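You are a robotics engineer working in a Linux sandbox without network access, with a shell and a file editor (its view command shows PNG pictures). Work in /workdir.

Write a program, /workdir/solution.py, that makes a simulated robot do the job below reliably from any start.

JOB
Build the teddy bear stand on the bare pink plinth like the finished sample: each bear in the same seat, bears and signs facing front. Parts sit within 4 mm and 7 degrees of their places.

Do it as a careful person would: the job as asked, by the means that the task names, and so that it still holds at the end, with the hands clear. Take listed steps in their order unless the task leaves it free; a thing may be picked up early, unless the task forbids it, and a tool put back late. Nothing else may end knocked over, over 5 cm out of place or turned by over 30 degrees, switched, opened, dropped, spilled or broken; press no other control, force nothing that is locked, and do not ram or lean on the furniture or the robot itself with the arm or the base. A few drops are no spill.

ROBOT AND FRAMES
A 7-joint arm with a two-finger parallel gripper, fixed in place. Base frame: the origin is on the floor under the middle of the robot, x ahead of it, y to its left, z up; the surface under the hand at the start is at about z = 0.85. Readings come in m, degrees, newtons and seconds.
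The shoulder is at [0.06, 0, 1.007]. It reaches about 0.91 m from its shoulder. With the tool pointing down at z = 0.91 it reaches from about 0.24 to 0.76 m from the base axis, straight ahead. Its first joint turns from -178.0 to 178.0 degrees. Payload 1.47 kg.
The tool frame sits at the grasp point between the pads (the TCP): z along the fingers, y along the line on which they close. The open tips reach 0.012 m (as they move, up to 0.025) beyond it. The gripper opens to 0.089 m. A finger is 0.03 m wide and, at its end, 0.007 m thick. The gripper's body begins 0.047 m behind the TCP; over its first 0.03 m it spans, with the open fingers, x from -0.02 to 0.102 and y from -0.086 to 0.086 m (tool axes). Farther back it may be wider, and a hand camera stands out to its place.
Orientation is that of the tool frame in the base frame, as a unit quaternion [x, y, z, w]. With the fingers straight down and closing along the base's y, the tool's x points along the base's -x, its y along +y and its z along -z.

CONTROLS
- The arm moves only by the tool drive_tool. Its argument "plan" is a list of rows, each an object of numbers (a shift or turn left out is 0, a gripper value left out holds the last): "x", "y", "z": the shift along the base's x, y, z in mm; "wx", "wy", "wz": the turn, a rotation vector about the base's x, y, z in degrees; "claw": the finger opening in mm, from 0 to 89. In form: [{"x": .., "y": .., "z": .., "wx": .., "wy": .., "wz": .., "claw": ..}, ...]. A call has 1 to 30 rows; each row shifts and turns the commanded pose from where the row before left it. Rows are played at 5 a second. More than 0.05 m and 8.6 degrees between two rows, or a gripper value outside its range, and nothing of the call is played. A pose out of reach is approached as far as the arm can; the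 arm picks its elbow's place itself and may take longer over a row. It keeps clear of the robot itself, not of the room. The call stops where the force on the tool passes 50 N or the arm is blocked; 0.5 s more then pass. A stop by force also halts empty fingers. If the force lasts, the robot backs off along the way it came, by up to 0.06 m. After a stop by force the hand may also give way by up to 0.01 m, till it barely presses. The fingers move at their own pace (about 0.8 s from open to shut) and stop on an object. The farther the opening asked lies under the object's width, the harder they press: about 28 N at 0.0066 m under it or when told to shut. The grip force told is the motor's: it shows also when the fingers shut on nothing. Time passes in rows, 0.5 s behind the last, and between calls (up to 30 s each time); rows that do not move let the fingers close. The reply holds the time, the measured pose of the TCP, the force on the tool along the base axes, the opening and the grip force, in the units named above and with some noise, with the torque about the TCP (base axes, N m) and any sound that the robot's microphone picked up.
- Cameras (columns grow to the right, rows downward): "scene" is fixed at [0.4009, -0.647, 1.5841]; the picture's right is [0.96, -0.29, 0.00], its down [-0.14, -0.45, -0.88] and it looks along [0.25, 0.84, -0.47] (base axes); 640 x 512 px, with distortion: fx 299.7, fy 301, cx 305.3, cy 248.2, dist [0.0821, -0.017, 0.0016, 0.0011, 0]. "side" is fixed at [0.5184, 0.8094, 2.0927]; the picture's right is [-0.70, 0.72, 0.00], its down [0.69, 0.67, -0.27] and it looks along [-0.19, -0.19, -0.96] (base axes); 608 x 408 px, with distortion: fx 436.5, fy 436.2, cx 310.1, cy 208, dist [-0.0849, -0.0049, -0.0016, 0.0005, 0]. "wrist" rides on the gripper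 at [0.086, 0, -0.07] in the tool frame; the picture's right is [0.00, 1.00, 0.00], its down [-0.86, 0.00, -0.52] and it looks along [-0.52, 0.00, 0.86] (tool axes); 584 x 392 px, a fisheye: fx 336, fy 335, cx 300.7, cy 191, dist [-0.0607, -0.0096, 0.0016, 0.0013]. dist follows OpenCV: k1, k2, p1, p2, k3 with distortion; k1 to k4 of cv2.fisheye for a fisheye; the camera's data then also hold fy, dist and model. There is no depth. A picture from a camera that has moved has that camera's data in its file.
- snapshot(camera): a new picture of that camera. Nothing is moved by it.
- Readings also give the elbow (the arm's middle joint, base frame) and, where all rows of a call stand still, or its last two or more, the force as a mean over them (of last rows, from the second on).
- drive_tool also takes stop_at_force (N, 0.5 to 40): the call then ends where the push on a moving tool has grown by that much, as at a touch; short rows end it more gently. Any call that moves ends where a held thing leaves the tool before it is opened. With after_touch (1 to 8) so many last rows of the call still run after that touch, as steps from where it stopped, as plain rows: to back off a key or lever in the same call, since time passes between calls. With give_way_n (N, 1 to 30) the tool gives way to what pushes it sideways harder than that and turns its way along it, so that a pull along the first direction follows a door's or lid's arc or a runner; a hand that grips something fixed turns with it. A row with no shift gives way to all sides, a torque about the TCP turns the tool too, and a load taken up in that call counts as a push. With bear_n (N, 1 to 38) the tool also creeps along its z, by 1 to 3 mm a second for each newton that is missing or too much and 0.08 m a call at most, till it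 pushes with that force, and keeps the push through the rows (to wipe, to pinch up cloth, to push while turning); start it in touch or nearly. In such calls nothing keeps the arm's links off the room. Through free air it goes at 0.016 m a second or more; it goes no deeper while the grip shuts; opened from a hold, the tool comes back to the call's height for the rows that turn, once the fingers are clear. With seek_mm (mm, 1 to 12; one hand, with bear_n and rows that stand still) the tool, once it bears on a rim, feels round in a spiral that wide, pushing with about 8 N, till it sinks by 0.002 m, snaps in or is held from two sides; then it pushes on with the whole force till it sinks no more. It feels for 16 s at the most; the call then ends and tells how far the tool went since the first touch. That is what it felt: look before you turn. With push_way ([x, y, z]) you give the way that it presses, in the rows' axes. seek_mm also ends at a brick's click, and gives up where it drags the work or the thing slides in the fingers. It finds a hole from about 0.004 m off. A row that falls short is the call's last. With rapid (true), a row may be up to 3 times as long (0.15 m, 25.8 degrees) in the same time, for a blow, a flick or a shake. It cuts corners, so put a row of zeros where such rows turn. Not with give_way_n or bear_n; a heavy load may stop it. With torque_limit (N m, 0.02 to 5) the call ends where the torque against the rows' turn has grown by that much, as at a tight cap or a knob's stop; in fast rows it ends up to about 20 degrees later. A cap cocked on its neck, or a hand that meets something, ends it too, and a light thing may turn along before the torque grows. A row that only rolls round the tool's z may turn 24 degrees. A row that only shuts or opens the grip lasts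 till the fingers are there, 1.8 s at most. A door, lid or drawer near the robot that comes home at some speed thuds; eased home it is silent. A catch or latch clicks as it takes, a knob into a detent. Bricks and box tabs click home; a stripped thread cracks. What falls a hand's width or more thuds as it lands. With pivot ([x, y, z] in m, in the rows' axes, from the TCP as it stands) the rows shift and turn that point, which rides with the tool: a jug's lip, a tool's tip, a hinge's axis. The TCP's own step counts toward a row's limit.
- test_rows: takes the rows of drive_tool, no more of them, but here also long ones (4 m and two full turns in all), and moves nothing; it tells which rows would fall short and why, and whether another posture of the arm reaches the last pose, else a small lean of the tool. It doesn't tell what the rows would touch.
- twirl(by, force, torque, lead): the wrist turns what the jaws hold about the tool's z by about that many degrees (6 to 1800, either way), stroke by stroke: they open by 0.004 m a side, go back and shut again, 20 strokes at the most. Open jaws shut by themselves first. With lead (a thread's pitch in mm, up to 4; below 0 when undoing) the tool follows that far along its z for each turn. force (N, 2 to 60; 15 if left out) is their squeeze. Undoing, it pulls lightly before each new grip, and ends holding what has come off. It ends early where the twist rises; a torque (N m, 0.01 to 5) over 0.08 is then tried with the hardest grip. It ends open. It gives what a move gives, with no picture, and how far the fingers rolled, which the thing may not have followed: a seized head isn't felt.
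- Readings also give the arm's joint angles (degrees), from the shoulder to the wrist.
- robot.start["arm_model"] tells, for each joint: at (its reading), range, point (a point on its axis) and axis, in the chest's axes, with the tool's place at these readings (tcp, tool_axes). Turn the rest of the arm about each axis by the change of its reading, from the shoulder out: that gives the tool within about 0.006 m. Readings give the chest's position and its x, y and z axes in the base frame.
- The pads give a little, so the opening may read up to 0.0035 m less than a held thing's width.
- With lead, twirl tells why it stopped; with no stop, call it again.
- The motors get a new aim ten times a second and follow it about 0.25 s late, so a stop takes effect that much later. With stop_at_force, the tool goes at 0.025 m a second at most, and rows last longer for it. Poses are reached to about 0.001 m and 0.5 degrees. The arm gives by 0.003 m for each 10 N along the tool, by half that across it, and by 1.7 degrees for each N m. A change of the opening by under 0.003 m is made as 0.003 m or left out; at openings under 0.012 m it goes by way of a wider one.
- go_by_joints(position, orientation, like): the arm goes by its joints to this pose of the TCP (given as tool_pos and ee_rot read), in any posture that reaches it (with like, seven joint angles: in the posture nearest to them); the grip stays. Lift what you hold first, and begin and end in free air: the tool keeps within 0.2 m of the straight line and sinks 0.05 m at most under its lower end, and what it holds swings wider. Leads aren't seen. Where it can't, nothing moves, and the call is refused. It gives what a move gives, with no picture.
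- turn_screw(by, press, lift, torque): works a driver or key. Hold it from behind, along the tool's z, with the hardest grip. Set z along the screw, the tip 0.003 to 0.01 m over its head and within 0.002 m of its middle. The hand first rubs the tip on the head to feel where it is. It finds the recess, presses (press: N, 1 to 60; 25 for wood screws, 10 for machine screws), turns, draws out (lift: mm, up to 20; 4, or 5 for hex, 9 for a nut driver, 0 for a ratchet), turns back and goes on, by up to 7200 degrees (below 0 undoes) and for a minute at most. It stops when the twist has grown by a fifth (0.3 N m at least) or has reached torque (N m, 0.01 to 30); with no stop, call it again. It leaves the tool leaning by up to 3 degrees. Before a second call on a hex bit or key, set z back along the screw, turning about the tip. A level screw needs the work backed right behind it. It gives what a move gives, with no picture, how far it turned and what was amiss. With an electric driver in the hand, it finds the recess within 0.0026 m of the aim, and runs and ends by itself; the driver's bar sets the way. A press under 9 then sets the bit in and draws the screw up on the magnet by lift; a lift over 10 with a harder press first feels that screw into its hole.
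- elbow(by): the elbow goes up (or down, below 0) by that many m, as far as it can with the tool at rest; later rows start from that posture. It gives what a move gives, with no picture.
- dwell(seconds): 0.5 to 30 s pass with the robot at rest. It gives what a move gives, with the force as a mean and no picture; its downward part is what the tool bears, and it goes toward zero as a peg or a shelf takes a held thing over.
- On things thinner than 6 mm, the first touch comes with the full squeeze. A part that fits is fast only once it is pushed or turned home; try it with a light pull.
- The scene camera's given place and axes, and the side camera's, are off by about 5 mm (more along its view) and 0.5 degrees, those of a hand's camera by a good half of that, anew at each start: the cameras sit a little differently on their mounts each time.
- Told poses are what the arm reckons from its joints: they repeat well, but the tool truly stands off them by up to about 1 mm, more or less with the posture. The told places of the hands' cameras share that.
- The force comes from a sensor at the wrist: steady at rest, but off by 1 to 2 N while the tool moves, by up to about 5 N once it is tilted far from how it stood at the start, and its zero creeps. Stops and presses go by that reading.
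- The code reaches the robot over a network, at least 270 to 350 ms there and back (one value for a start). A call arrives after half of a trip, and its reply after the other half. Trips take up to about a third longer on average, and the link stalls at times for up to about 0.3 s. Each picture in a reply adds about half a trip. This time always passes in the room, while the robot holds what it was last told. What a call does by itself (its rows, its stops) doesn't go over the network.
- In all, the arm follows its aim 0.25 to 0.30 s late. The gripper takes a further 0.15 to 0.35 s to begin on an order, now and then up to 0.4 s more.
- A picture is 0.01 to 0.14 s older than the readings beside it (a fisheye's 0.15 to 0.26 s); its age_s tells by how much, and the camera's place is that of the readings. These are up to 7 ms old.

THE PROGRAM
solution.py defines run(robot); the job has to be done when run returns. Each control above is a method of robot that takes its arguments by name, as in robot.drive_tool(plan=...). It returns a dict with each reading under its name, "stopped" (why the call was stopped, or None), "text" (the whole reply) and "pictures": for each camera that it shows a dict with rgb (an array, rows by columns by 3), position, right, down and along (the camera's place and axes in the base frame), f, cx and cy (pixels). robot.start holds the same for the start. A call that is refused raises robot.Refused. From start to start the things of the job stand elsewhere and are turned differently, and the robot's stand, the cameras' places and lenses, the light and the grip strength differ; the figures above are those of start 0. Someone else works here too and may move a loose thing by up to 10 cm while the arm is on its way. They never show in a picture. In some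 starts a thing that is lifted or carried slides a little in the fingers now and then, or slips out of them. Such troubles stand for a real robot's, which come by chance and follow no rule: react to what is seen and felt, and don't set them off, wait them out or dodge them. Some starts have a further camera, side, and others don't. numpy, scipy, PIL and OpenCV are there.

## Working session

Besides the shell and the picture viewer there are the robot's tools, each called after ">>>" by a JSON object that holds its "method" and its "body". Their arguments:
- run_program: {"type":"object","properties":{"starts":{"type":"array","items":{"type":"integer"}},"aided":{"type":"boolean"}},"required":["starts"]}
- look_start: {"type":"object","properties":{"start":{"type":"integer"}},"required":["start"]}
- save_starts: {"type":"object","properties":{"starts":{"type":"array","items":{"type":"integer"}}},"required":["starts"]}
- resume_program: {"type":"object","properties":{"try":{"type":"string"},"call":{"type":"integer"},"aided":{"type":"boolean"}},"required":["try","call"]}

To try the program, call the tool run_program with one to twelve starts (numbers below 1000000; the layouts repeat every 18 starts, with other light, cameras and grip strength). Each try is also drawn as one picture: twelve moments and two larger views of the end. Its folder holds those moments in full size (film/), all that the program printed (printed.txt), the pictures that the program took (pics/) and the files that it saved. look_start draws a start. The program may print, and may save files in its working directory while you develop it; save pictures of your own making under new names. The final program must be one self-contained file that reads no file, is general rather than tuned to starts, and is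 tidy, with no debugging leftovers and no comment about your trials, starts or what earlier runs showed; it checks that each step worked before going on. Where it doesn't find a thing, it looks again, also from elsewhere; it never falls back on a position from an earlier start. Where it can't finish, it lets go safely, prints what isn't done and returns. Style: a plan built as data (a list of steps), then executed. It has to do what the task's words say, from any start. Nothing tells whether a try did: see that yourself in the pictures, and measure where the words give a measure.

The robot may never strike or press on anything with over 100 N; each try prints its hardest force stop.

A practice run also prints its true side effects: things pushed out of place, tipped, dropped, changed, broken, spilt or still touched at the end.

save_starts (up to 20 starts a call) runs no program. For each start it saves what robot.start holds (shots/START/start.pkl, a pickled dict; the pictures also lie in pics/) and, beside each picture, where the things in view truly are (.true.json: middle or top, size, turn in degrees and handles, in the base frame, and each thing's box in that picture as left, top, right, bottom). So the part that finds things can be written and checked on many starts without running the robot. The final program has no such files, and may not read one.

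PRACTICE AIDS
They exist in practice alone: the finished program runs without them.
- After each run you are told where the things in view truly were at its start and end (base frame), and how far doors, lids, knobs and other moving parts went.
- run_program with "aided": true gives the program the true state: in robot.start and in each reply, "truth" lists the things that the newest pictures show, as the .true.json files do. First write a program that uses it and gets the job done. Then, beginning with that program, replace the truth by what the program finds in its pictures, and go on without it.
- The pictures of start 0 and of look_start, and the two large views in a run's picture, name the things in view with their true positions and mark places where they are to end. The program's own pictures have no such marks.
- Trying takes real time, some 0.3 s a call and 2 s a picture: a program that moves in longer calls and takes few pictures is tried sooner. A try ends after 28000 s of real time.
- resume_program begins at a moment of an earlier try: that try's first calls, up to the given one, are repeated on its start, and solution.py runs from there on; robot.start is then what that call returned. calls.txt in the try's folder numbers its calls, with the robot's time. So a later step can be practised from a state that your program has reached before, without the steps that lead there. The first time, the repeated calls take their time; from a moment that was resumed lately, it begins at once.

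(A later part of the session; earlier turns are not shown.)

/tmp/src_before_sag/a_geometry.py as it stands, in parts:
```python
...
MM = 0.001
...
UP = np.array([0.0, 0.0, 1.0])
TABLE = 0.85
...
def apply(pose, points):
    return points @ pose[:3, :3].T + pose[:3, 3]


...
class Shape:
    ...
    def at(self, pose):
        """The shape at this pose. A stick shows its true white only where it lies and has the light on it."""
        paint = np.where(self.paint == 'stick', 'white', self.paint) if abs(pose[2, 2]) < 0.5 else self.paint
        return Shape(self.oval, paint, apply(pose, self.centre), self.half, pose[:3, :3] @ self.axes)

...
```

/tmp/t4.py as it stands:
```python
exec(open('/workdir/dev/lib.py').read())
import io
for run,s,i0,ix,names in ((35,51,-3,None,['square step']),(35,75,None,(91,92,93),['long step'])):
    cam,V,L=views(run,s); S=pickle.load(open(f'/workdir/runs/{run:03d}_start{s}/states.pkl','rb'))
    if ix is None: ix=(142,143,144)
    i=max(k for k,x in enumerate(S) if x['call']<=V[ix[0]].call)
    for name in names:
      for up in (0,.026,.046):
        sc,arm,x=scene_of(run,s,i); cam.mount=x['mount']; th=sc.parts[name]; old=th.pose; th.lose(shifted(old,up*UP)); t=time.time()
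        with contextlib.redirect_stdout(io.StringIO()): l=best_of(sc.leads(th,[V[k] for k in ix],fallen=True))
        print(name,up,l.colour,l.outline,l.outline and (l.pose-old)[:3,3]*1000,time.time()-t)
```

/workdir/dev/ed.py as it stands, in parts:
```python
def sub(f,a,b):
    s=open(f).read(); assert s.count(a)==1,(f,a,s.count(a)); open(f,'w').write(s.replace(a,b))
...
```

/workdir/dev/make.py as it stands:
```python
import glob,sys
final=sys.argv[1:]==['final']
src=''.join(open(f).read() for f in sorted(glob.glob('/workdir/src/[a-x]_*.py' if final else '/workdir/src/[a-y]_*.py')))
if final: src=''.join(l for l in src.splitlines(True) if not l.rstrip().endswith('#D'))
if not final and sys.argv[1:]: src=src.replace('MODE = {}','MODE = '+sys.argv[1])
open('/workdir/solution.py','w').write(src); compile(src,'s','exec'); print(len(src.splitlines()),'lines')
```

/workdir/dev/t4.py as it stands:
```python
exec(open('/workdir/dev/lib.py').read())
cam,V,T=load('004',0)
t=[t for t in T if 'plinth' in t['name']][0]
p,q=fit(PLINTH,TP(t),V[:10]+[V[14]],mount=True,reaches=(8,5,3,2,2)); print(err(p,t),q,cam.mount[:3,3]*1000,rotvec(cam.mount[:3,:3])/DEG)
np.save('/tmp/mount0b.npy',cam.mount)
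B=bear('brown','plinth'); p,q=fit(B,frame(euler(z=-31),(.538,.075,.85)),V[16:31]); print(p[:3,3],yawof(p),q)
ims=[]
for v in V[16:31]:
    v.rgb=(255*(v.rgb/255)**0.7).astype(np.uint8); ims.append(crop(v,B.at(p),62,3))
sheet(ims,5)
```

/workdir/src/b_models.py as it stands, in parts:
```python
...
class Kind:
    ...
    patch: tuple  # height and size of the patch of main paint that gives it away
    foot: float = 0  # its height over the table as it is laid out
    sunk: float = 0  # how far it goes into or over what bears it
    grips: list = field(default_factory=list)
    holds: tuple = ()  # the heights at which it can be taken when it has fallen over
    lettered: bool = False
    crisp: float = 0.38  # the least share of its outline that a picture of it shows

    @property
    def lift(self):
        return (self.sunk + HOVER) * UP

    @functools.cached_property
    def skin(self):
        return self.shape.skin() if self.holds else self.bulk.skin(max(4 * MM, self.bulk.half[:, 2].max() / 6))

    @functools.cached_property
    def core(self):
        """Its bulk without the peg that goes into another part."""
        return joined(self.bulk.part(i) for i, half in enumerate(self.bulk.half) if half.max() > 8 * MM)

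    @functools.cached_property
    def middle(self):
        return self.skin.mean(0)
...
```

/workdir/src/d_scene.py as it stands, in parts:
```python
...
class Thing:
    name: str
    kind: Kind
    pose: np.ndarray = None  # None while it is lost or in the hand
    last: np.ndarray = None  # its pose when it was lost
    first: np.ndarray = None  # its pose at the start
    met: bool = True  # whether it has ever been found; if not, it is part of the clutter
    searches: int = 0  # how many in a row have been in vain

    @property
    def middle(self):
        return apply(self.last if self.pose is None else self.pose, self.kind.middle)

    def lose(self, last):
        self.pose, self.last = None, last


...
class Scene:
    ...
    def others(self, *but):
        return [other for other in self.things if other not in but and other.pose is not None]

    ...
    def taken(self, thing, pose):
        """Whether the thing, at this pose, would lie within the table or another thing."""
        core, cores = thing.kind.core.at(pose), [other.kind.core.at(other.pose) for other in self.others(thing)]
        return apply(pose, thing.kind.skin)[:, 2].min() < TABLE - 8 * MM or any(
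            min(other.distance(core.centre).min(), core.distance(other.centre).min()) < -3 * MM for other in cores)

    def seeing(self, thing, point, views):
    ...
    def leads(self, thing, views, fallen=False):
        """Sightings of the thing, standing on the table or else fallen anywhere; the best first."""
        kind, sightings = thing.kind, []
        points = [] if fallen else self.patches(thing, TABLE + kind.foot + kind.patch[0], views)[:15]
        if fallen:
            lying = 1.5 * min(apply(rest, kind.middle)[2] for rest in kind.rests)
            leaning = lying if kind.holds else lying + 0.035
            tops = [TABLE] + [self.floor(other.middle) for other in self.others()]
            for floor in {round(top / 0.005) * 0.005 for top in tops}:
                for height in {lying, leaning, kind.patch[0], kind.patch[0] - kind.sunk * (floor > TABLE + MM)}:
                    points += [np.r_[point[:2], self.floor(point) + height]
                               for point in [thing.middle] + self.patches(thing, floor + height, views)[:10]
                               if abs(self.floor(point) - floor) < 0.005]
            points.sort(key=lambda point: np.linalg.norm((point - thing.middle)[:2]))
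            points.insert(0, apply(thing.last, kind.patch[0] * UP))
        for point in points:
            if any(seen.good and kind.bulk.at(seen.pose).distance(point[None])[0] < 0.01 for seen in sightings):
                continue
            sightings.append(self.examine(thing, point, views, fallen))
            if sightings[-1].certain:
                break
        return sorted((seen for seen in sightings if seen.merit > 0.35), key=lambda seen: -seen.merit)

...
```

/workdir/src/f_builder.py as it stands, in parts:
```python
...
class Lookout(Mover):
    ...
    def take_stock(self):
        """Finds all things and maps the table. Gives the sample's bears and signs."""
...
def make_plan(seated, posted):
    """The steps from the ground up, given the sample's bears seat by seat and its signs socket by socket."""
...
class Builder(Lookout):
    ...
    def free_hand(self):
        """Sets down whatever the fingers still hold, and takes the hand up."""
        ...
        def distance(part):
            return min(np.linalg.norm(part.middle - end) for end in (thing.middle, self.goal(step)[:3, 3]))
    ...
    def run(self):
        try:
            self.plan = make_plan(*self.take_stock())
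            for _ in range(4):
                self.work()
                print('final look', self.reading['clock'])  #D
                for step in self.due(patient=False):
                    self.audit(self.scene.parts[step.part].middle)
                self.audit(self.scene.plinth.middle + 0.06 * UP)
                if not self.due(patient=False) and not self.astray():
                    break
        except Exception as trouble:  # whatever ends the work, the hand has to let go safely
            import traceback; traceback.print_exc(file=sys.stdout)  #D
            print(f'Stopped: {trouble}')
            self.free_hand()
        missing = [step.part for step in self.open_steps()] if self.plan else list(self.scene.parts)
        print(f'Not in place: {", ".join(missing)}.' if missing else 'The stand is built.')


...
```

```bash
cd /workdir && cat dev/ed.py && python - <<'EOF'
exec(open('/workdir/dev/ed.py').read())
sub(S,'''        core, cores = thing.kind.core.at(pose), [other.kind.core.at(other.pose) for other in self.others(thing)]
        return apply(pose, thing.kind.skin)[:, 2].min() < TABLE - 8 * MM or any(
            min(other.distance(core.centre).min(), core.distance(other.centre).min()) < -3 * MM for other in cores)
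''','''        core, skin = thing.kind.core.at(pose), apply(pose, thing.kind.skin)
        for other in self.others(thing):
            theirs, steps = other.kind.core.at(other.pose), thing.kind.flat and other.kind.flat
            if min(theirs.distance(skin if steps else core.centre).min(), core.distance(theirs.centre).min()) < -3 * MM:
                return True
        return skin[:, 2].min() < TABLE - 8 * MM
''')
sub(M,'''    @functools.cached_property
    def skin(self):
''','''    @property
    def flat(self):
        """Whether it is one of the steps."""
        return bool(self.grips) and not self.holds

    @functools.cached_property
    def skin(self):
''')
sub(S,'''    first: np.ndarray = None  # its pose at the start
''','''    first: np.ndarray = None  # its pose at the start
    home: np.ndarray = None  # its place on the plinth
''')
sub(S,'''            points.insert(0, apply(thing.last, kind.patch[0] * UP))
''','''            last, home = (apply(pose, kind.patch[0] * UP) for pose in (thing.last, self.plinth.pose @ thing.home))
            points = [home] * bool(np.linalg.norm((home - last)[:2]) < 0.02) + [last] + points
''')
sub(F,'''            self.plan = make_plan(*self.take_stock())
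''','''            self.plan = make_plan(*self.take_stock())
            for step in self.plan:
                self.scene.parts[step.part].home = step.place
''')
EOF
cat dev/lib.py; cat src/y_debug.py
```

```text
def sub(f,a,b):
    s=open(f).read(); assert s.count(a)==1,(f,a,s.count(a)); open(f,'w').write(s.replace(a,b))
def cut(f,a,b,new):
    s=open(f).read(); i=s.index(a); j=s.index(b,i) if b else len(s); open(f,'w').write(s[:i]+new+s[j:])
G,M,V,S,E,F,Y=['/workdir/src/'+n+'.py' for n in 'a_geometry b_models c_vision d_scene e_motion f_builder y_debug'.split()]
import pickle,glob,time,sys
exec(''.join(open(f).read() for f in sorted(glob.glob('/workdir/src/[a-y]_*.py'))))
np.set_printoptions(precision=3,suppress=True,linewidth=170)
def alltruth(L):
    out=[]
    for r in L:
        for t in r.get('truth') or []:
            if not any(o['name']==t['name'] and np.linalg.norm(np.array(o['centre'])-t['centre'])<0.004 for o in out): out.append(t)
    return out
def TP(t): return frame(euler(z=t['yaw']),(t['centre'][0],t['centre'][1],t['foot_top_z'][0]))
def toolof(r): return frame(Rotation.from_quat(r['ee_rot']).as_matrix(),r['tool_pos'])
def load(run,s,first=()):
    L=pickle.load(open(f'/workdir/runs/{run}_start{s}/log.pkl','rb')); st=pickle.load(open(f'/workdir/shots/{s%18}/start.pkl','rb'))
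    cam=Camera(st['pictures']['wrist']); View(cam,st['pictures']['wrist'],st)
    V=[View(cam,r['pictures']['wrist'],r['last']) for r in L]
    for v,r in zip(V,L): v.tag=r['tag']; v.truth=r.get('truth')
    return cam,V,alltruth(L)
def yawof(p): return np.degrees(np.arctan2(p[1,0],p[0,0]))
def err(p,t,sym=360): 
    q=TP(t); return np.r_[(p[:3,3]-q[:3,3])*1000,(yawof(p)-yawof(q)+sym/2)%sym-sym/2].round(1)
def draw(v,shs,box=None,z=2,mask=False):
    im=v.rgb[:,:,::-1].copy(); x0,y0,x1,y1=box or (0,0,584,392)
    if mask: im[cv2.morphologyEx(v.open.astype(np.uint8),cv2.MORPH_GRADIENT,np.ones((2,2)))>0]=(255,255,0)
    im=cv2.resize(im[y0:y1,x0:x1],None,fx=z,fy=z,interpolation=cv2.INTER_CUBIC)
    for sh in shs:
        for p in (v.contour(sh)[1]-[x0,y0]+0.5)*z-0.5: cv2.circle(im,(int(p[0]*16),int(p[1]*16)),14,(0,255,0),-1,cv2.LINE_AA,4)
    return im
def crop(v,sh,r=60,z=3):
    c=v.project(sh.centre.mean(0)).astype(int); c=np.clip(c,r,[584-r,392-r]); return draw(v,[sh],(c[0]-r,c[1]-r,c[0]+r,c[1]+r),z)
def sheet(ims,n,f='/tmp/m.png'):
    ims=list(ims)
    while len(ims)%n: ims.append(ims[0]*0)
    cv2.imwrite(f,np.vstack([np.hstack(ims[i:i+n]) for i in range(0,len(ims),n)]))
def loadlog(run,s):
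    L=pickle.load(open(glob.glob(f'/workdir/runs/{int(run):03d}_start{s}/log.pkl')[0],'rb'))
    for n,k,r in L:
        for p in (r.get('pictures') or {}).values():
            if p['rgb'].ndim<3: p['rgb']=cv2.imdecode(p['rgb'],1)
    return L
def views(run,s):
    L=loadlog(run,s); st=L[0][2]; cam=Camera(st['pictures']['wrist']); View(cam,st['pictures']['wrist'],st); V=[]; last=st
    for i,(n,k,r) in enumerate(L[1:],1):
        if n=='snapshot':
            v=View(cam,r['pictures']['wrist'],last); v.truth=r.get('truth'); v.call=i; v.last=last; V.append(v)
        elif 'tool_pos' in r: last=r
    return cam,V,L
def calib(cam,V,s):
    T=json.load(open(f'/workdir/shots/{s%18}/pics/000_side.true.json'))['things']; t=[t for t in T if 'plinth' in t['name']][0]
    return fit(PLINTH.shape,TP(t),V[1:4],reaches=(10,6,4,3,2,2),mount=True)
import json
def pics(V,ix,n=4,z=.7): sheet([cv2.putText(cv2.resize(V[i].rgb[:,:,::-1],None,fx=z,fy=z),str(i),(5,20),0,.7,(0,255,255),2) for i in ix],n)
def scene_of(run,s,i):
    x=pickle.load(open(f'/workdir/runs/{int(run):03d}_start{s}/states.pkl','rb'))[i]; L=pickle.load(open(f'/workdir/runs/{int(run):03d}_start{s}/log.pkl','rb'))
    sc=Scene()
    for t in sc.things: t.pose,t.last=x['poses'][t.name]
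    sc.clutter,sc.bare=x['clutter'],x['bare']; return sc,Arm(L[0][2]),x
def topmap(sc,f='/tmp/m.png',extra=(),k=700):
    im=np.full((int(1.25*k),int(1.35*k),3),255,np.uint8); P=lambda p:(int((p[0]+.35)*k),int((1.0-p[1])*k))
    for p in sc.bare: cv2.circle(im,P(p),1,(200,255,200),-1)
    for p in sc.clutter[np.argsort(sc.clutter[:,2])]: cv2.circle(im,P(p),3,tuple(int(c) for c in cv2.applyColorMap(np.uint8([[min(255,(p[2]-TABLE)*900)]]),cv2.COLORMAP_JET)[0,0]),-1)
    for t in sc.others():
        for p in apply(t.pose,t.kind.skin): cv2.circle(im,P(p),1,(0,0,0),-1)
        cv2.putText(im,t.name,P(t.middle),0,.4,(0,0,255))
    for p in extra: cv2.circle(im,P(p),2,(255,0,255),-1)
    cv2.circle(im,P((.06,0)),5,(0,0,0),-1); cv2.imwrite(f,im); return im
LAY={s:(25 if s in (0,3,5,7,12) else 26) for s in range(17)}
def truth0(s):
    out=[]
    for f in glob.glob(f'/workdir/shots/{s}/pics/*.true.json'):
        for t in json.load(open(f))['things']:
            if not any(o['name']==t['name'] and np.linalg.norm(np.array(o['centre'])-t['centre'])<0.004 for o in out): out.append(t)
    return out
def rawviews(run,s):
    """Views of an unaided run from its pics folder, by call number (opening taken as wide)."""
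    from PIL import Image
    st=pickle.load(open(f'/workdir/shots/{s%18}/start.pkl','rb')); seat=inv(tool_pose(st))@Camera.told(st['pictures']['wrist']); V={}; cam=None
    for f in sorted(glob.glob(f'/workdir/runs/{run:03d}_start{s}/pics/*_wrist.json'),key=lambda f:int(f.split('/')[-1].split('_')[0])):
        p=json.load(open(f)); p['rgb']=np.array(Image.open(f[:-4]+'png').convert('RGB')); n=int(f.split('/')[-1].split('_')[0])
        if cam is None: cam=Camera(p); seat=inv(tool_pose(st))@Camera.told(p) if np.linalg.norm(np.subtract(p['position'],st['pictures']['wrist']['position']))<.02 else seat
        t=Camera.told(p)@inv(seat); V[n]=View(cam,p,dict(tool_pos=t[:3,3],ee_rot=Rotation.from_matrix(t[:3,:3]).as_quat(),opening=.089))
    return cam,V


import pickle, sys, traceback, time as _time
class Logged:
    NAMES = {'plinth': 'bear stand plinth', 'sample': 'finished sample', 'holder': 'post holder', 'left post': 'short post', 'right post': 'short post'}
    def __init__(s, robot):
        s.robot, s.start, s.Refused, s.log, s.truth, s.n = robot, robot.start, robot.Refused, [('start', {}, s.pack(robot.start))], robot.start.get('truth'), 0
    def pack(s, r):
        r = dict(r); r['pictures'] = {k: {**p, 'rgb': cv2.imencode('.png', p['rgb'])[1]} for k, p in (r.get('pictures') or {}).items() if k == 'wrist'}
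        return r
    def __getattr__(s, name):
        def call(**kw):
            if s.log[-1][2].get('clock', 0) - s.start['clock'] > MODE.get('cap', 2400): raise SystemExit('cap')
            r = getattr(s.robot, name)(**kw); s.log.append((name, kw, s.pack(r)))
            if name == 'snapshot':
                s.truth = r.get('truth'); print('  [pic %d call %d]' % (s.n, len(s.log) - 1)); s.n += 1
            if r.get('stopped'): print('  [call %d stopped: %s]' % (len(s.log) - 1, r['stopped'][:45]))
            snd = [l for l in r['text'].split('\n') if 'sound' in l or 'heard' in l]
            if snd: print('  [call %d %s]' % (len(s.log) - 1, snd))
            return r
        return call
    def off(s, thing, pose):
        name = s.NAMES.get(thing.name, 'pocket bear' if 'bear' in thing.name else thing.name)
        c = thing.kind.bulk.at(pose).corners().reshape(-1, 3); c = apply(pose, np.array([0, 0, thing.kind.bulk.corners()[..., 2].max() / 2]))
        ts = [t for t in s.truth or [] if t['name'] == name]
        if not ts: return ''
        t = min(ts, key=lambda t: np.linalg.norm(c - t['centre'])); sym = 360 / thing.kind.sides
        return 'TRUE off %s yaw %.1f tilt %s' % (((c - t['centre']) / MM).round(1), (np.arctan2(pose[1, 0], pose[0, 0]) / DEG - t.get('yaw', 0) + sym / 2) % sym - sym / 2, t.get('tilt'))
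    def __enter__(s):
        s.out = sys.stdout; sys.stdout = open('debug.txt', 'w', buffering=1); s.t = _time.process_time()
    def __exit__(s, kind, err, tb):
        if err: traceback.print_exception(err, file=sys.stdout)
        sys.stdout = s.out; print(open('debug.txt').read().strip().split('\n')[-1][:200]); pickle.dump(s.log, open('log.pkl', 'wb'))
        print('cpu', round(_time.process_time() - s.t), 'pics', s.n, repr(err))
        return True

MODE = {}
def debug_run(robot):
    robot = Logged(robot); S = []
    class B(Builder):
        def next_move(b):
            S.append(dict(step=None, call=len(robot.log) - 1, poses={t.name: (t.pose, t.last) for t in b.scene.things}, clutter=b.scene.clutter, bare=b.scene.bare,
                          mount=b.camera.mount, tool=b.tool, plan=[(p.part, p.place, p.needs, p.after) for p in b.plan]))
            pickle.dump(S, open('states.pkl', 'wb'))
            if MODE.get('survey'):
                for t in b.scene.things: print(t.name, t.pose is not None)
                raise SystemExit
            return super().next_move()
        def go(b, pose, **k):
            name = b.held and b.held.thing.name
            if name in drops and np.linalg.norm((pose - b.tool)[:2, 3]) > 0.05:
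                drops.remove(name); path = b.room().sag(b.room().route(b.tool, pose, b.body()), b.body())
                first = next(i for i, p in enumerate(path) if np.linalg.norm((p - b.tool)[:2, 3]) > 0.02)
                n = first + int(rng.random() ** 2 * MODE.get('far', 1) * (len(path) - first)); print('INJECT drop', name, n, len(path))
                b.move(path[:n + 1]); b.claw(min(.089, b.reading['opening'] + .012)); b.robot.dwell(seconds=1); raise Trouble('the held thing left the tool')
            return super().go(pose, **k)
    rng = 'state' in MODE or np.random.default_rng(int(robot.start['pictures']['wrist']['rgb'].sum()) + MODE.get('salt', 0))
    drops = [str(rng.choice(group)) for group in MODE.get('drop', [])]
    with robot:
        if 'state' not in MODE: return B(robot).run()
        import base64, zlib
        x = pickle.loads(zlib.decompress(base64.b64decode(MODE['state'])))
        robot.start = {**x['start'], **robot.start, 'pictures': robot.snapshot(camera='wrist')['pictures']}
        b = B(robot); b.camera.mount, b.camera.tints, b.camera.seats, b.camera.level = x['camera']
        for t in b.scene.things: t.pose, t.last = x['poses'][t.name]; t.first = x['first'].get(t.name)
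        b.scene.clutter, b.scene.bare = x['clutter'], x['bare']
        def stock():
            b.plan = make_plan(*x['layout']); b.free_hand(); b.audit(b.scene.parts[x["lost"]].middle); return x['layout']
        b.take_stock = stock; b.run()
```

```bash
cd /workdir && export OMP_NUM_THREADS=1 OPENBLAS_NUM_THREADS=1 && python - <<'EOF'
exec(open('/workdir/dev/ed.py').read())
sub(Y,'''            b.plan = make_plan(*x['layout']); b.free_hand();''','''            b.plan = make_plan(*x['layout'])
            for p in b.plan: b.scene.parts[p.part].home = p.place
            b.free_hand();''')
sub('/workdir/dev/lib.py','''    sc.clutter,sc.bare=x['clutter'],x['bare']; return''','''    for p in x['plan']: sc.parts[p[0]].home=p[1]
    sc.clutter,sc.bare=x['clutter'],x['bare']; return''')
EOF
python /tmp/t4.py; cat dev/dry.py | head -50; cat dev/drops.py | head -60
```

```text
square step 0 0.4563075091374671 0.8244474 [0.602 0.632 0.311] 0.9833436012268066
square step 0.026 0.4563075091374671 0.8244474 [0.602 0.632 0.311] 0.792788028717041
square step 0.046 0.4563075091374671 0.8244474 [0.602 0.632 0.311] 0.7719650268554688
long step 0 0.679151150134778 0.90992606 [ 0.094  0.07  -0.55 ] 1.263516902923584
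long step 0.026 0.679151150134778 0.90992606 [ 0.094  0.07  -0.55 ] 1.0633134841918945
long step 0.046 0.679151150134778 0.90992606 [ 0.094  0.07  -0.55 ] 1.0789902210235596
# kinematic dry run of the plan on the surveyed layouts
exec(open('/workdir/dev/lib.py').read())
import io
class Dry(Builder):
    def __init__(b,run,s,i=0):
        b.scene,b.arm,x=scene_of(run,s,i); b.held=None; b.tool=x['tool']; b.reading={'opening':.089,'clock':0}; b.notes=[]; b.stuck=None
        names=[p[0] for p in x['plan']]; b.plan=make_plan([n for n in names if 'bear' in n],[n for n in names if 'sign' in n]); b.tries=collections.Counter(); b.taken=collections.defaultdict(list)
        for t in b.scene.things:
            if t.pose is None and t.name=='heart sign': t.pose=TP([u for u in truth0(s) if u['name']==t.name][0])
    def search(b,t,*a): t.searches+=1
    def move(b,poses,**k): b.tool=poses[-1]; b.top=max(p[2,3] for p in poses)
    def play(b):
        while (m:=b.next_move()):
            th,g=m.thing,m.grip; b.tries[th.name]+=1; b.taken[th.name].append(th.pose@g.pose); note=th.name.replace(' bear','').replace(' ','_')
            try:
                take=th.pose@g.pose; b.reading['opening']=.089; b.tool=b.above(backed(take,APPROACH))
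                if not b.arm.reaches(b.tool): raise Trouble('high')
                b.reading['opening']=g.width+.016; b.go(backed(take,APPROACH)); b.held=Hold(th,g,th.pose,inv(g.pose),inv(g.pose),None); old=th.pose; th.pose=None; b.reading['opening']=g.width
                b.tool=shifted(take,th.kind.lift if upright(old) else .006*UP); b.go(shifted(m.place,th.kind.lift)@g.pose); th.pose=m.place; b.held=None
                b.reading['opening']=g.width+.016; b.tool=shifted(m.place@g.pose,.045*UP); b.go(b.above(b.tool))
            except Trouble as e:
                note+=f'!{e}'
                if b.held: th.pose=old; b.held=None
            if m.room<.008: note+=f'({m.room*1000:.0f})'
            if not b.scene.on_plinth(m.place[:3,3]): note+='>T' if upright(m.place) else '>L'
            b.notes.append(note)
        return ' '.join(b.notes)+' | OPEN '+str([s.part for s in b.open_steps()])
if __name__=='__main__' and sys.argv[0].endswith('dry.py'):
    for s in map(int,sys.argv[1:]):
        b=Dry(LAY[s],s); t=time.time()
        with contextlib.redirect_stdout(io.StringIO()): r=b.play()
        print(s,r,round(time.time()-t),'s',flush=True)
# collects drop cases: (run,start,name,scene before, look-round views, true entry)
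exec(open('/workdir/dev/lib.py').read())
import re,io
def tname(name): return 'pocket bear' if 'bear' in name else 'short post' if name in('left post','right post') else name
def cases(run,s):
    cam,V,L=views(run,s); S=pickle.load(open(f'/workdir/runs/{run:03d}_start{s}/states.pkl','rb')); n=0
    for l in open(f'/workdir/runs/{run:03d}_start{s}/debug.txt'):
        m=re.match(r'\s*\[pic (\d+)',l)
        if m: n=int(m[1])
        m=re.match(r'(INJECT drop (\w+ \w+)|(\w+ \w+): stopped in row \d+: the held)',l)
        if not m: continue
        name=m[2] or m[3]; i=max(k for k,x in enumerate(S) if x['call']<=V[n].call); sc,arm,x=scene_of(run,s,i); cam.mount=x['mount']
        high=[k for k in range(n+1,min(n+9,len(V))) if V[k].tool[2,3]>1.115 and V[k].last['opening']>.08][:3]
        before=[t for v in V[:n+1] for t in v.truth or []]
        new=[t for k in range(high[0],min(high[0]+12,len(V))) for t in V[k].truth or [] if t['name']==tname(name) and not any(o['name']==t['name'] and np.linalg.norm(np.subtract(o['centre'],t['centre']))<.004 for o in before)]
        drop=[r for k,(nm,kw,r) in enumerate(L) if k>V[n].call and nm=='drive_tool' and (r['stopped'] or ('claw' in kw['plan'][0] and kw['plan'][0]['claw']>0))][0]
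        th=sc.parts[name]; th.lose(frame(th.pose[:3,:3] if th.pose is not None else np.eye(3),np.array(drop['tool_pos'])-th.kind.middle))
        if (run,s,name)==(28,10,'sale sign'): high=[39,40,41]
        yield dict(tag=f'{run}/{s}/{n}',name=name,scene=sc,arm=arm,thing=th,views=[V[k] for k in high],V=V,ix=high,true=new[0] if new else None)
def off(thing,pose,t):
    c=apply(pose,np.array([0,0,thing.kind.bulk.corners()[...,2].max()/2])); return round(np.linalg.norm(c-t['centre'])*1000,1) if t else -1
RUNS=[(27,7),(28,4),(28,6),(28,9),(28,10),(28,13),(28,14)]
if sys.argv[0].endswith('drops.py'):
  for run,s in RUNS[int(sys.argv[1])::2]:
    for c in cases(run,s):
        t=time.time()
        with contextlib.redirect_stdout(io.StringIO()): ls=c['scene'].leads(c['thing'],c['views'],fallen=True)
        for j,x in enumerate(ls[:3]):
            if x.merit>.6 and off(c['thing'],x.pose,c['true'])>6: cv2.imwrite(f"/tmp/f_{c['tag'].replace('/','_')}_{j}.png",np.hstack([cv2.putText(crop(v,c['thing'].kind.shape.at(x.pose),60,2),c['tag']+' %.2f %.2f'%(x.colour,x.outline),(3,15),0,.5,(0,255,255),1) for v in c['views']]))
        print(c['tag'],c['name'],c['ix'],'true tilt',c['true'] and c['true']['tilt'],[(round(float(x.colour),2),round(float(x.outline),2),float(off(c['thing'],x.pose,c['true'])),round(np.degrees(np.arccos(x.pose[2,2]*.99999)))) for x in ls[:3]],round(time.time()-t),'s',flush=True)
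```

```bash
cd /workdir && export OMP_NUM_THREADS=1 OPENBLAS_NUM_THREADS=1 && (timeout 560 python dev/drops.py 0 > /tmp/d0.txt 2>&1 & timeout 560 python dev/drops.py 1 > /tmp/d1.txt 2>&1; wait); cat /tmp/d0.txt /tmp/d1.txt
```

```text
27/7/97 tall post [98, 99, 100] true tilt 67 [(0.37, 0.82, 1.6, 68)] 2 s
28/6/32 right post [35, 36, 37] true tilt 0 [(0.4, 0.4, 1.4, 1), (0.39, 0.4, 0.9, 2), (0.39, 0.4, 0.9, 0)] 12 s
28/6/53 heart sign [56, 57, 58] true tilt 90 [(0.45, 0.65, 2.2, 91), (0.4, 0.4, 27.2, 75), (0.19, 0.45, 27.3, 90)] 16 s
28/6/131 pink bear [132, 133, 134] true tilt 100 [(0.51, 0.41, 1.8, 102), (0.24, 0.29, 283.0, 106)] 20 s
28/6/197 brown bear [200, 201, 202] true tilt 0 [(0.56, 0.69, 1.4, 0)] 4 s
28/10/33 sale sign [39, 40, 41] true tilt 90 [(0.31, 0.53, 60.2, 76)] 5 s
28/10/79 right post [82, 83, 84] true tilt 0 [(0.7, 0.4, 19.2, 106), (0.68, 0.4, 32.2, 12), (0.66, 0.4, 37.3, 104)] 5 s
28/14/29 right post [33, 34, 35] true tilt 90 [(0.34, 0.63, 1.5, 90)] 1 s
28/14/63 red bear [66, 67, 68] true tilt 80 [(0.43, 0.5, 3.3, 80)] 12 s
28/14/175 square step [179, 180, 181] true tilt 0 [(0.6, 0.99, 0.9, 1)] 1 s
28/4/79 pink bear [82, 83, 84] true tilt 97 [(0.52, 0.51, 2.2, 100)] 10 s
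28/4/123 pink bear [124, 125, 126] true tilt 98 [(0.48, 0.52, 1.4, 98)] 13 s
28/4/183 pink bear [184, 185, 186] true tilt 97 [(0.59, 0.49, 2.4, 101)] 22 s
28/4/242 heart sign [245, 246, 247] true tilt 0 [(0.35, 0.54, 0.3, 0)] 16 s
28/4/289 tall post [292, 293, 294] true tilt 0 [(0.52, 0.77, 1.5, 0)] 1 s
28/9/66 pink bear [69, 70, 71] true tilt 97 [(0.54, 0.54, 1.8, 97)] 7 s
28/9/135 tall post [138, 139, 140] true tilt 90 [(0.52, 0.82, 0.7, 90)] 1 s
28/9/170 square step [174, 175, 176] true tilt 0 [(0.4, 0.8, 2.1, 1)] 1 s
28/13/34 right post [37, 38, 39] true tilt 0 [(0.34, 0.4, 10.3, 0), (0.33, 0.4, 17.3, 99), (0.27, 0.4, 23.5, 0)] 9 s
28/13/113 sale sign [114, 115, 116] true tilt 0 [(0.15, 0.49, 0.4, 0), (0.15, 0.48, 0.4, 0), (0.08, 0.31, 22.3, 0)] 4 s
28/13/264 brown bear [267, 268, 269] true tilt 98 [(0.51, 0.43, 3.4, 104)] 22 s
```

```bash
cd /workdir && python dev/make.py "{'drop':[['red bear','yellow bear','purple bear','pink bear','white bear','brown bear'],['left post','right post','tall post','square step','long step','sale sign','heart sign']],'far':1.0,'salt':7,'cap':2600}" && cat dev/score.py dev/ev.sh
```

```text
2091 lines
import pickle,glob,sys,re,numpy as np
PL={'short post':[(-85,3.5,45),(85,3.5,45)],'long step':[(0,3.5,77)],'tall post':[(0,65.5,72.5)],'square step':[(0,65.5,132)],'sale sign':[(100,71.5,95)],'heart sign':[(-100,71.5,88.5)],
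 'pocket bear':[(0,-60,63),(-80,-60,63),(80,-60,63),(-38,3.5,120),(38,3.5,120),(0,65.5,175)]}
SY={'short post':90,'tall post':90,'square step':90,'long step':180}
for d in sorted(glob.glob(f'/workdir/runs/{int(sys.argv[1]):03d}_start*'),key=lambda d:int(d.split('start')[1])):
    L=pickle.load(open(d+'/log.pkl','rb')); S=[r['truth'] for n,k,r in L if n=='snapshot' and r.get('truth')][-3:]
    txt=open(d+'/debug.txt').read(); out=[]
    if S:
        T=[t for s in S[::-1] for t in s]; P=[t for t in T if 'plinth' in t['name']]
        if P:
            P=P[0]; a=np.radians(P['yaw']); R=np.array([[np.cos(a),-np.sin(a),0],[np.sin(a),np.cos(a),0],[0,0,1]]); worst=[0,0]
            for n,ps in PL.items():
                for p in ps:
                    g=R@p+np.r_[P['centre'][:2],.85]*1000; ts=[t for t in T if t['name']==n]
                    if not ts: out.append(n+' unseen'); continue
                    t=min(ts,key=lambda t:np.linalg.norm(np.array(t['centre'])*1000-g)); e=np.linalg.norm(np.array(t['centre'])*1000-g); sy=SY.get(n,360)
                    y=max(abs((t['yaw']-P['yaw']+sy/2)%sy-sy/2),t['tilt']); worst=np.maximum(worst,[e,y])
                    if e>2.5 or y>3: out.append(f'{n}{p[:2]} {e:.1f}mm {y:.0f}deg')
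            out.insert(0,f'worst {worst[0]:.1f}mm {worst[1]:.0f}deg')
    ev=[l.strip()[:110] for l in txt.split('\n') if re.search(r'^[a-z ]+: |SLID|heard|found|refused|again|Error|Not in|stopped: (?!stopped in row \d+: the force on the tool cha)',l)]
    hops=len(re.findall('seated',txt)); pl=[float(x) for x in re.findall(r'    plinth (0\.\d+|0|1\.0) \[',txt)]
    print(d.split('/')[-1],'|',' '.join(out),'| seated',hops,'plinth min',min(pl,default=None),'clock',L[-2][2].get('clock') or L[-1][2].get('clock'))
    for e in ev[:int(sys.argv[2]) if len(sys.argv)>2 else 12]: print('     ',e)
#!/bin/bash
# ev.sh run start : the events only
f=$(ls /workdir/runs/$(printf %03d $1)_start$2/debug.txt)
awk '/^\s*\[pic/{n=$2; next} /^    grip [a-z]/{g=$0; sub(/.*\] lean/,"lean",g); next} /^[a-z]+ [a-z]+ [0-9.]+$/{print n"|"$0, g; next} /^[a-z ]+: |INJECT|found|SLID|heard|Not in|Stopped/{print n"|"$0}' $f | sed -e 's/  *\]/]/g;s/\[  */[/g;s/TRUE off/T/;s/  */ /g;s/; the commanded.*//' | cut -c1-130
```

>>> {"method": "run_program", "body": {"starts": [1,2,5,8,11,15], "aided": true}}

```text
start 1: the program ran to its end; ended at 861 s after 484 calls; force stops 0; side effects: none; picture: runs/039_start1/film.png
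truly, at the start (base frame, m): bear stand plinth middle [0.303, 0.415, 0.863], turned -46.0 degrees; short post middle [0.343, 0.652, 0.887], turned -3.0 degrees; short post middle [0.37, 0.562, 0.887], turned -151.0 degrees; tall post middle [0.106, 0.654, 0.92], turned -45.0 degrees; long step middle [0.018, 0.593, 0.856], turned -26.0 degrees; square step middle [0.667, 0.256, 0.856], turned -6.0 degrees; heart sign middle [0.183, 0.662, 0.936], turned -45.0 degrees; sale sign middle [0.115, 0.73, 0.943], turned -45.0 degrees; pocket bear middle [0.62, 0.112, 0.887], turned -51.0 degrees; pocket bear middle [0.559, 0.366, 0.887], turned -136.0 degrees; pocket bear middle [0.425, 0.246, 0.887], turned 93.0 degrees; pocket bear middle [0.564, 0.201, 0.887], turned -117.0 degrees; pocket bear middle [0.495, 0.128, 0.887], turned -156.0 degrees; pocket bear middle [0.479, 0.315, 0.887], turned -49.0 degrees; little teddy bear middle [0.539, 0.495, 0.907]; post holder middle [0.126, 0.674, 0.862], turned -45.0 degrees
truly, at the end (base frame, m): bear stand plinth middle [0.303, 0.415, 0.863], turned -46.0 degrees; short post middle [0.365, 0.357, 0.895], turned -46.0 degrees; short post middle [0.247, 0.479, 0.895], turned 44.0 degrees; tall post middle [0.351, 0.461, 0.922], turned -46.0 degrees; long step middle [0.305, 0.418, 0.927], turned -46.0 degrees; square step middle [0.35, 0.461, 0.982], turned -46.0 degrees; heart sign middle [0.285, 0.537, 0.938], turned -46.0 degrees; sale sign middle [0.424, 0.393, 0.945], turned -46.0 degrees; pocket bear middle [0.349, 0.461, 1.025], turned -46.0 degrees; pocket bear middle [0.279, 0.444, 0.97], turned -46.0 degrees; pocket bear middle [0.331, 0.39, 0.97], turned -46.0 degrees; pocket bear middle [0.205, 0.432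, 0.913], turned -48.0 degrees; pocket bear middle [0.26, 0.374, 0.913], turned -47.0 degrees; pocket bear middle [0.315, 0.315, 0.913], turned -46.0 degrees; post holder middle [0.126, 0.674, 0.862], turned -45.0 degrees; little teddy bear middle [0.539, 0.495, 0.907]
The stand is built.
cpu 109 pics 160 None

start 2: the program ran to its end; ended at 994 s after 522 calls; force stops 0; side effects: none; picture: runs/039_start2/film.png
truly, at the start (base frame, m): bear stand plinth middle [0.482, 0.166, 0.863], turned -92.0 degrees; short post middle [0.654, 0.171, 0.887], turned 0.0 degrees; short post middle [0.474, 0.559, 0.887], turned -108.0 degrees; tall post middle [0.475, 0.425, 0.92], turned -93.0 degrees; long step middle [0.398, 0.441, 0.856], turned -92.0 degrees; square step middle [0.428, -0.365, 0.856], turned -55.0 degrees; heart sign middle [0.532, 0.374, 0.936], turned -93.0 degrees; sale sign middle [0.537, 0.47, 0.943], turned -93.0 degrees; pocket bear middle [0.373, -0.271, 0.887], turned -85.0 degrees; pocket bear middle [0.566, -0.161, 0.887], turned -83.0 degrees; pocket bear middle [0.398, -0.028, 0.887], turned -63.0 degrees; pocket bear middle [0.527, -0.247, 0.887], turned -78.0 degrees; pocket bear middle [0.484, -0.15, 0.887], turned -88.0 degrees; pocket bear middle [0.552, -0.067, 0.887], turned 80.0 degrees; little teddy bear middle [0.681, 0.019, 0.907]
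truly, at the end (base frame, m): bear stand plinth middle [0.482, 0.166, 0.863], turned -92.0 degrees; short post middle [0.489, 0.251, 0.895], turned -1.0 degrees; short post middle [0.484, 0.082, 0.895], turned -92.0 degrees; tall post middle [0.548, 0.165, 0.922], turned -92.0 degrees; long step middle [0.486, 0.166, 0.927], turned -92.0 degrees; square step middle [0.548, 0.165, 0.982], turned -1.0 degrees; heart sign middle [0.557, 0.264, 0.938], turned -92.0 degrees; sale sign middle [0.551, 0.065, 0.945], turned -92.0 degrees; pocket bear middle [0.547, 0.165, 1.025], turned -92.0 degrees; pocket bear middle [0.487, 0.204, 0.97], turned -91.0 degrees; pocket bear middle [0.486, 0.129, 0.97], turned -93.0 degrees; pocket bear middle [0.424, 0.248, 0.913], turned -92.0 degrees; pocket bear middle [0.423, 0.169, 0.913], turned -92.0 degrees; pocket bear middle [0.419, 0.089, 0.913], turned -92.0 degrees; post holder middle [0.503, 0.424, 0.862], turned -93.0 degrees; little teddy bear middle [0.681, 0.019, 0.907]
The stand is built.
cpu 126 pics 174 None

start 5: the program ran to its end; ended at 966 s after 517 calls; force stops 0; side effects: none; picture: runs/039_start5/film.png
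truly, at the start (base frame, m): bear stand plinth middle [0.277, 0.427, 0.863], turned -50.0 degrees; short post middle [0.031, 0.786, 0.887], turned 35.0 degrees; short post middle [0.287, 0.647, 0.887], turned -157.0 degrees; tall post middle [0.124, 0.653, 0.92], turned -45.0 degrees; long step middle [0.038, 0.599, 0.856], turned 146.0 degrees; square step middle [0.626, 0.025, 0.856], turned -108.0 degrees; heart sign middle [0.201, 0.661, 0.936], turned -45.0 degrees; sale sign middle [0.133, 0.729, 0.943], turned -45.0 degrees; pocket bear middle [0.535, 0.071, 0.887], turned -34.0 degrees; pocket bear middle [0.532, 0.256, 0.887], turned -47.0 degrees; pocket bear middle [0.398, 0.231, 0.887], turned -26.0 degrees; pocket bear middle [0.605, 0.206, 0.887], turned 142.0 degrees; pocket bear middle [0.454, 0.17, 0.887], turned -41.0 degrees; pocket bear middle [0.506, 0.357, 0.887], turned -65.0 degrees; little teddy bear middle [0.539, 0.495, 0.907]; little teddy bear middle [0.671, 0.378, 0.907]
truly, at the end (base frame, m): bear stand plinth middle [0.277, 0.427, 0.863], turned -50.0 degrees; short post middle [0.226, 0.495, 0.895], turned 40.0 degrees; short post middle [0.334, 0.364, 0.895], turned 130.0 degrees; tall post middle [0.328, 0.469, 0.922], turned -51.0 degrees; long step middle [0.28, 0.43, 0.927], turned 130.0 degrees; square step middle [0.328, 0.47, 0.982], turned -50.0 degrees; heart sign middle [0.269, 0.55, 0.938], turned -50.0 degrees; sale sign middle [0.396, 0.395, 0.945], turned -50.0 degrees; pocket bear middle [0.328, 0.469, 1.025], turned -50.0 degrees; pocket bear middle [0.255, 0.458, 0.97], turned -50.0 degrees; pocket bear middle [0.304, 0.4, 0.97], turned -50.0 degrees; pocket bear middle [0.179, 0.45, 0.913], turned -50.0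 degrees; pocket bear middle [0.231, 0.389, 0.913], turned -50.0 degrees; pocket bear middle [0.282, 0.326, 0.913], turned -51.0 degrees; post holder middle [0.144, 0.673, 0.862], turned -45.0 degrees; little teddy bear middle [0.539, 0.495, 0.907]
The stand is built.
cpu 169 pics 173 None

start 8: the program ran to its end; ended at 933 s after 538 calls; force stops 0; side effects: none; picture: runs/039_start8/film.png
truly, at the start (base frame, m): bear stand plinth middle [0.412, 0.345, 0.863], turned -43.0 degrees; short post middle [0.389, 0.579, 0.887], turned -50.0 degrees; short post middle [0.385, 0.64, 0.887], turned -112.0 degrees; tall post middle [0.229, 0.516, 0.92], turned -40.0 degrees; long step middle [0.151, 0.456, 0.856], turned -49.0 degrees; square step middle [0.762, -0.143, 0.856], turned 19.0 degrees; heart sign middle [0.304, 0.531, 0.936], turned -40.0 degrees; sale sign middle [0.231, 0.593, 0.943], turned -40.0 degrees; pocket bear middle [0.669, -0.037, 0.887], turned -10.0 degrees; pocket bear middle [0.663, 0.15, 0.887], turned -18.0 degrees; pocket bear middle [0.519, 0.147, 0.887], turned -25.0 degrees; pocket bear middle [0.786, 0.107, 0.887], turned -27.0 degrees; pocket bear middle [0.618, 0.047, 0.887], turned -78.0 degrees; pocket bear middle [0.602, 0.222, 0.887], turned -49.0 degrees
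truly, at the end (base frame, m): bear stand plinth middle [0.412, 0.345, 0.863], turned -43.0 degrees; short post middle [0.476, 0.29, 0.895], turned -133.0 degrees; short post middle [0.353, 0.407, 0.895], turned -133.0 degrees; tall post middle [0.457, 0.394, 0.922], turned -133.0 degrees; long step middle [0.415, 0.348, 0.927], turned -43.0 degrees; square step middle [0.457, 0.394, 0.982], turned 47.0 degrees; heart sign middle [0.388, 0.466, 0.938], turned -43.0 degrees; sale sign middle [0.534, 0.33, 0.945], turned -43.0 degrees; pocket bear middle [0.457, 0.393, 1.025], turned -42.0 degrees; pocket bear middle [0.386, 0.373, 0.97], turned -44.0 degrees; pocket bear middle [0.441, 0.321, 0.97], turned -43.0 degrees; pocket bear middle [0.312, 0.356, 0.913], turned -43.0 degrees; pocket bear middle [0.371, 0.301, 0.913], turned -43.0 degrees; pocket bear middle [0.429, 0.247, 0.913], turned -43.0 degrees; post holder middle [0.247, 0.537, 0.862], turned -40.0 degrees; little teddy bear middle [0.645, 0.389, 0.907]
The stand is built.
cpu 115 pics 177 None

start 11: the program ran to its end; ended at 1451 s after 751 calls; force stops 0; side effects: none; picture: runs/039_start11/film.png
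truly, at the start (base frame, m): bear stand plinth middle [0.401, 0.382, 0.863], turned -53.0 degrees; short post middle [0.426, 0.678, 0.887], turned 36.0 degrees; short post middle [0.54, 0.543, 0.887], turned 132.0 degrees; tall post middle [0.233, 0.583, 0.92], turned -52.0 degrees; long step middle [0.131, 0.575, 0.856], turned -46.0 degrees; square step middle [0.777, 0.039, 0.856], turned 146.0 degrees; heart sign middle [0.309, 0.583, 0.936], turned -52.0 degrees; sale sign middle [0.25, 0.658, 0.943], turned -52.0 degrees; pocket bear middle [0.666, 0.026, 0.887], turned -46.0 degrees; pocket bear middle [0.678, 0.236, 0.887], turned -19.0 degrees; pocket bear middle [0.504, 0.193, 0.887], turned 40.0 degrees; pocket bear middle [0.745, 0.149, 0.887], turned -49.0 degrees; pocket bear middle [0.593, 0.143, 0.887], turned -50.0 degrees; pocket bear middle [0.588, 0.266, 0.887], turned -39.0 degrees
truly, at the end (base frame, m): bear stand plinth middle [0.401, 0.382, 0.863], turned -53.0 degrees; short post middle [0.456, 0.317, 0.895], turned 37.0 degrees; short post middle [0.352, 0.452, 0.895], turned 128.0 degrees; tall post middle [0.453, 0.421, 0.922], turned -52.0 degrees; long step middle [0.404, 0.384, 0.927], turned -53.0 degrees; square step middle [0.454, 0.422, 0.982], turned -142.0 degrees; heart sign middle [0.397, 0.505, 0.938], turned -53.0 degrees; sale sign middle [0.519, 0.345, 0.945], turned -53.0 degrees; pocket bear middle [0.454, 0.421, 1.025], turned -52.0 degrees; pocket bear middle [0.381, 0.414, 0.97], turned -51.0 degrees; pocket bear middle [0.428, 0.353, 0.97], turned -52.0 degrees; pocket bear middle [0.305, 0.409, 0.913], turned -53.0 degrees; pocket bear middle [0.353, 0.345, 0.913], turned -54.0 degrees; pocket bear middle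 [0.401, 0.281, 0.913], turned -52.0 degrees; post holder middle [0.254, 0.601, 0.862], turned -52.0 degrees; little teddy bear middle [0.645, 0.46, 0.907]
The stand is built.
cpu 448 pics 250 None

start 15: the program ran to its end; ended at 778 s after 450 calls; force stops 0; side effects: none; picture: runs/039_start15/film.png
truly, at the start (base frame, m): bear stand plinth middle [0.278, 0.417, 0.863], turned -49.0 degrees; short post middle [0.095, 0.724, 0.887], turned -177.0 degrees; short post middle [-0.064, 0.537, 0.887], turned 151.0 degrees; tall post middle [0.066, 0.609, 0.92], turned -46.0 degrees; long step middle [0.013, 0.55, 0.856], turned -44.0 degrees; square step middle [0.709, -0.033, 0.856], turned -57.0 degrees; heart sign middle [0.142, 0.616, 0.936], turned -46.0 degrees; sale sign middle [0.076, 0.685, 0.943], turned -46.0 degrees; pocket bear middle [0.524, 0.025, 0.887], turned -27.0 degrees; pocket bear middle [0.533, 0.233, 0.887], turned -152.0 degrees; pocket bear middle [0.384, 0.22, 0.887], turned -31.0 degrees; pocket bear middle [0.579, 0.151, 0.887], turned 160.0 degrees; pocket bear middle [0.452, 0.16, 0.887], turned -80.0 degrees; pocket bear middle [0.482, 0.327, 0.887], turned -50.0 degrees; little teddy bear middle [0.635, 0.343, 0.907]; little teddy bear middle [0.503, 0.46, 0.907]
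truly, at the end (base frame, m): bear stand plinth middle [0.278, 0.417, 0.863], turned -49.0 degrees; short post middle [0.336, 0.355, 0.895], turned 41.0 degrees; short post middle [0.225, 0.484, 0.895], turned 131.0 degrees; tall post middle [0.328, 0.46, 0.922], turned -49.0 degrees; long step middle [0.28, 0.42, 0.927], turned -49.0 degrees; square step middle [0.328, 0.46, 0.982], turned 41.0 degrees; heart sign middle [0.267, 0.54, 0.938], turned -49.0 degrees; sale sign middle [0.397, 0.388, 0.945], turned -49.0 degrees; pocket bear middle [0.327, 0.46, 1.025], turned -49.0 degrees; pocket bear middle [0.256, 0.449, 0.97], turned -50.0 degrees; pocket bear middle [0.305, 0.39, 0.97], turned -48.0 degrees; pocket bear middle [0.179, 0.438, 0.913], turned -50.0 degrees; pocket bear middle [0.233, 0.378, 0.913], turned -51.0 degrees; pocket bear middle [0.284, 0.317, 0.913], turned -50.0 degrees; post holder middle [0.086, 0.628, 0.862], turned -46.0 degrees; little teddy bear middle [0.503, 0.46, 0.907]
The stand is built.
cpu 82 pics 147 None
```

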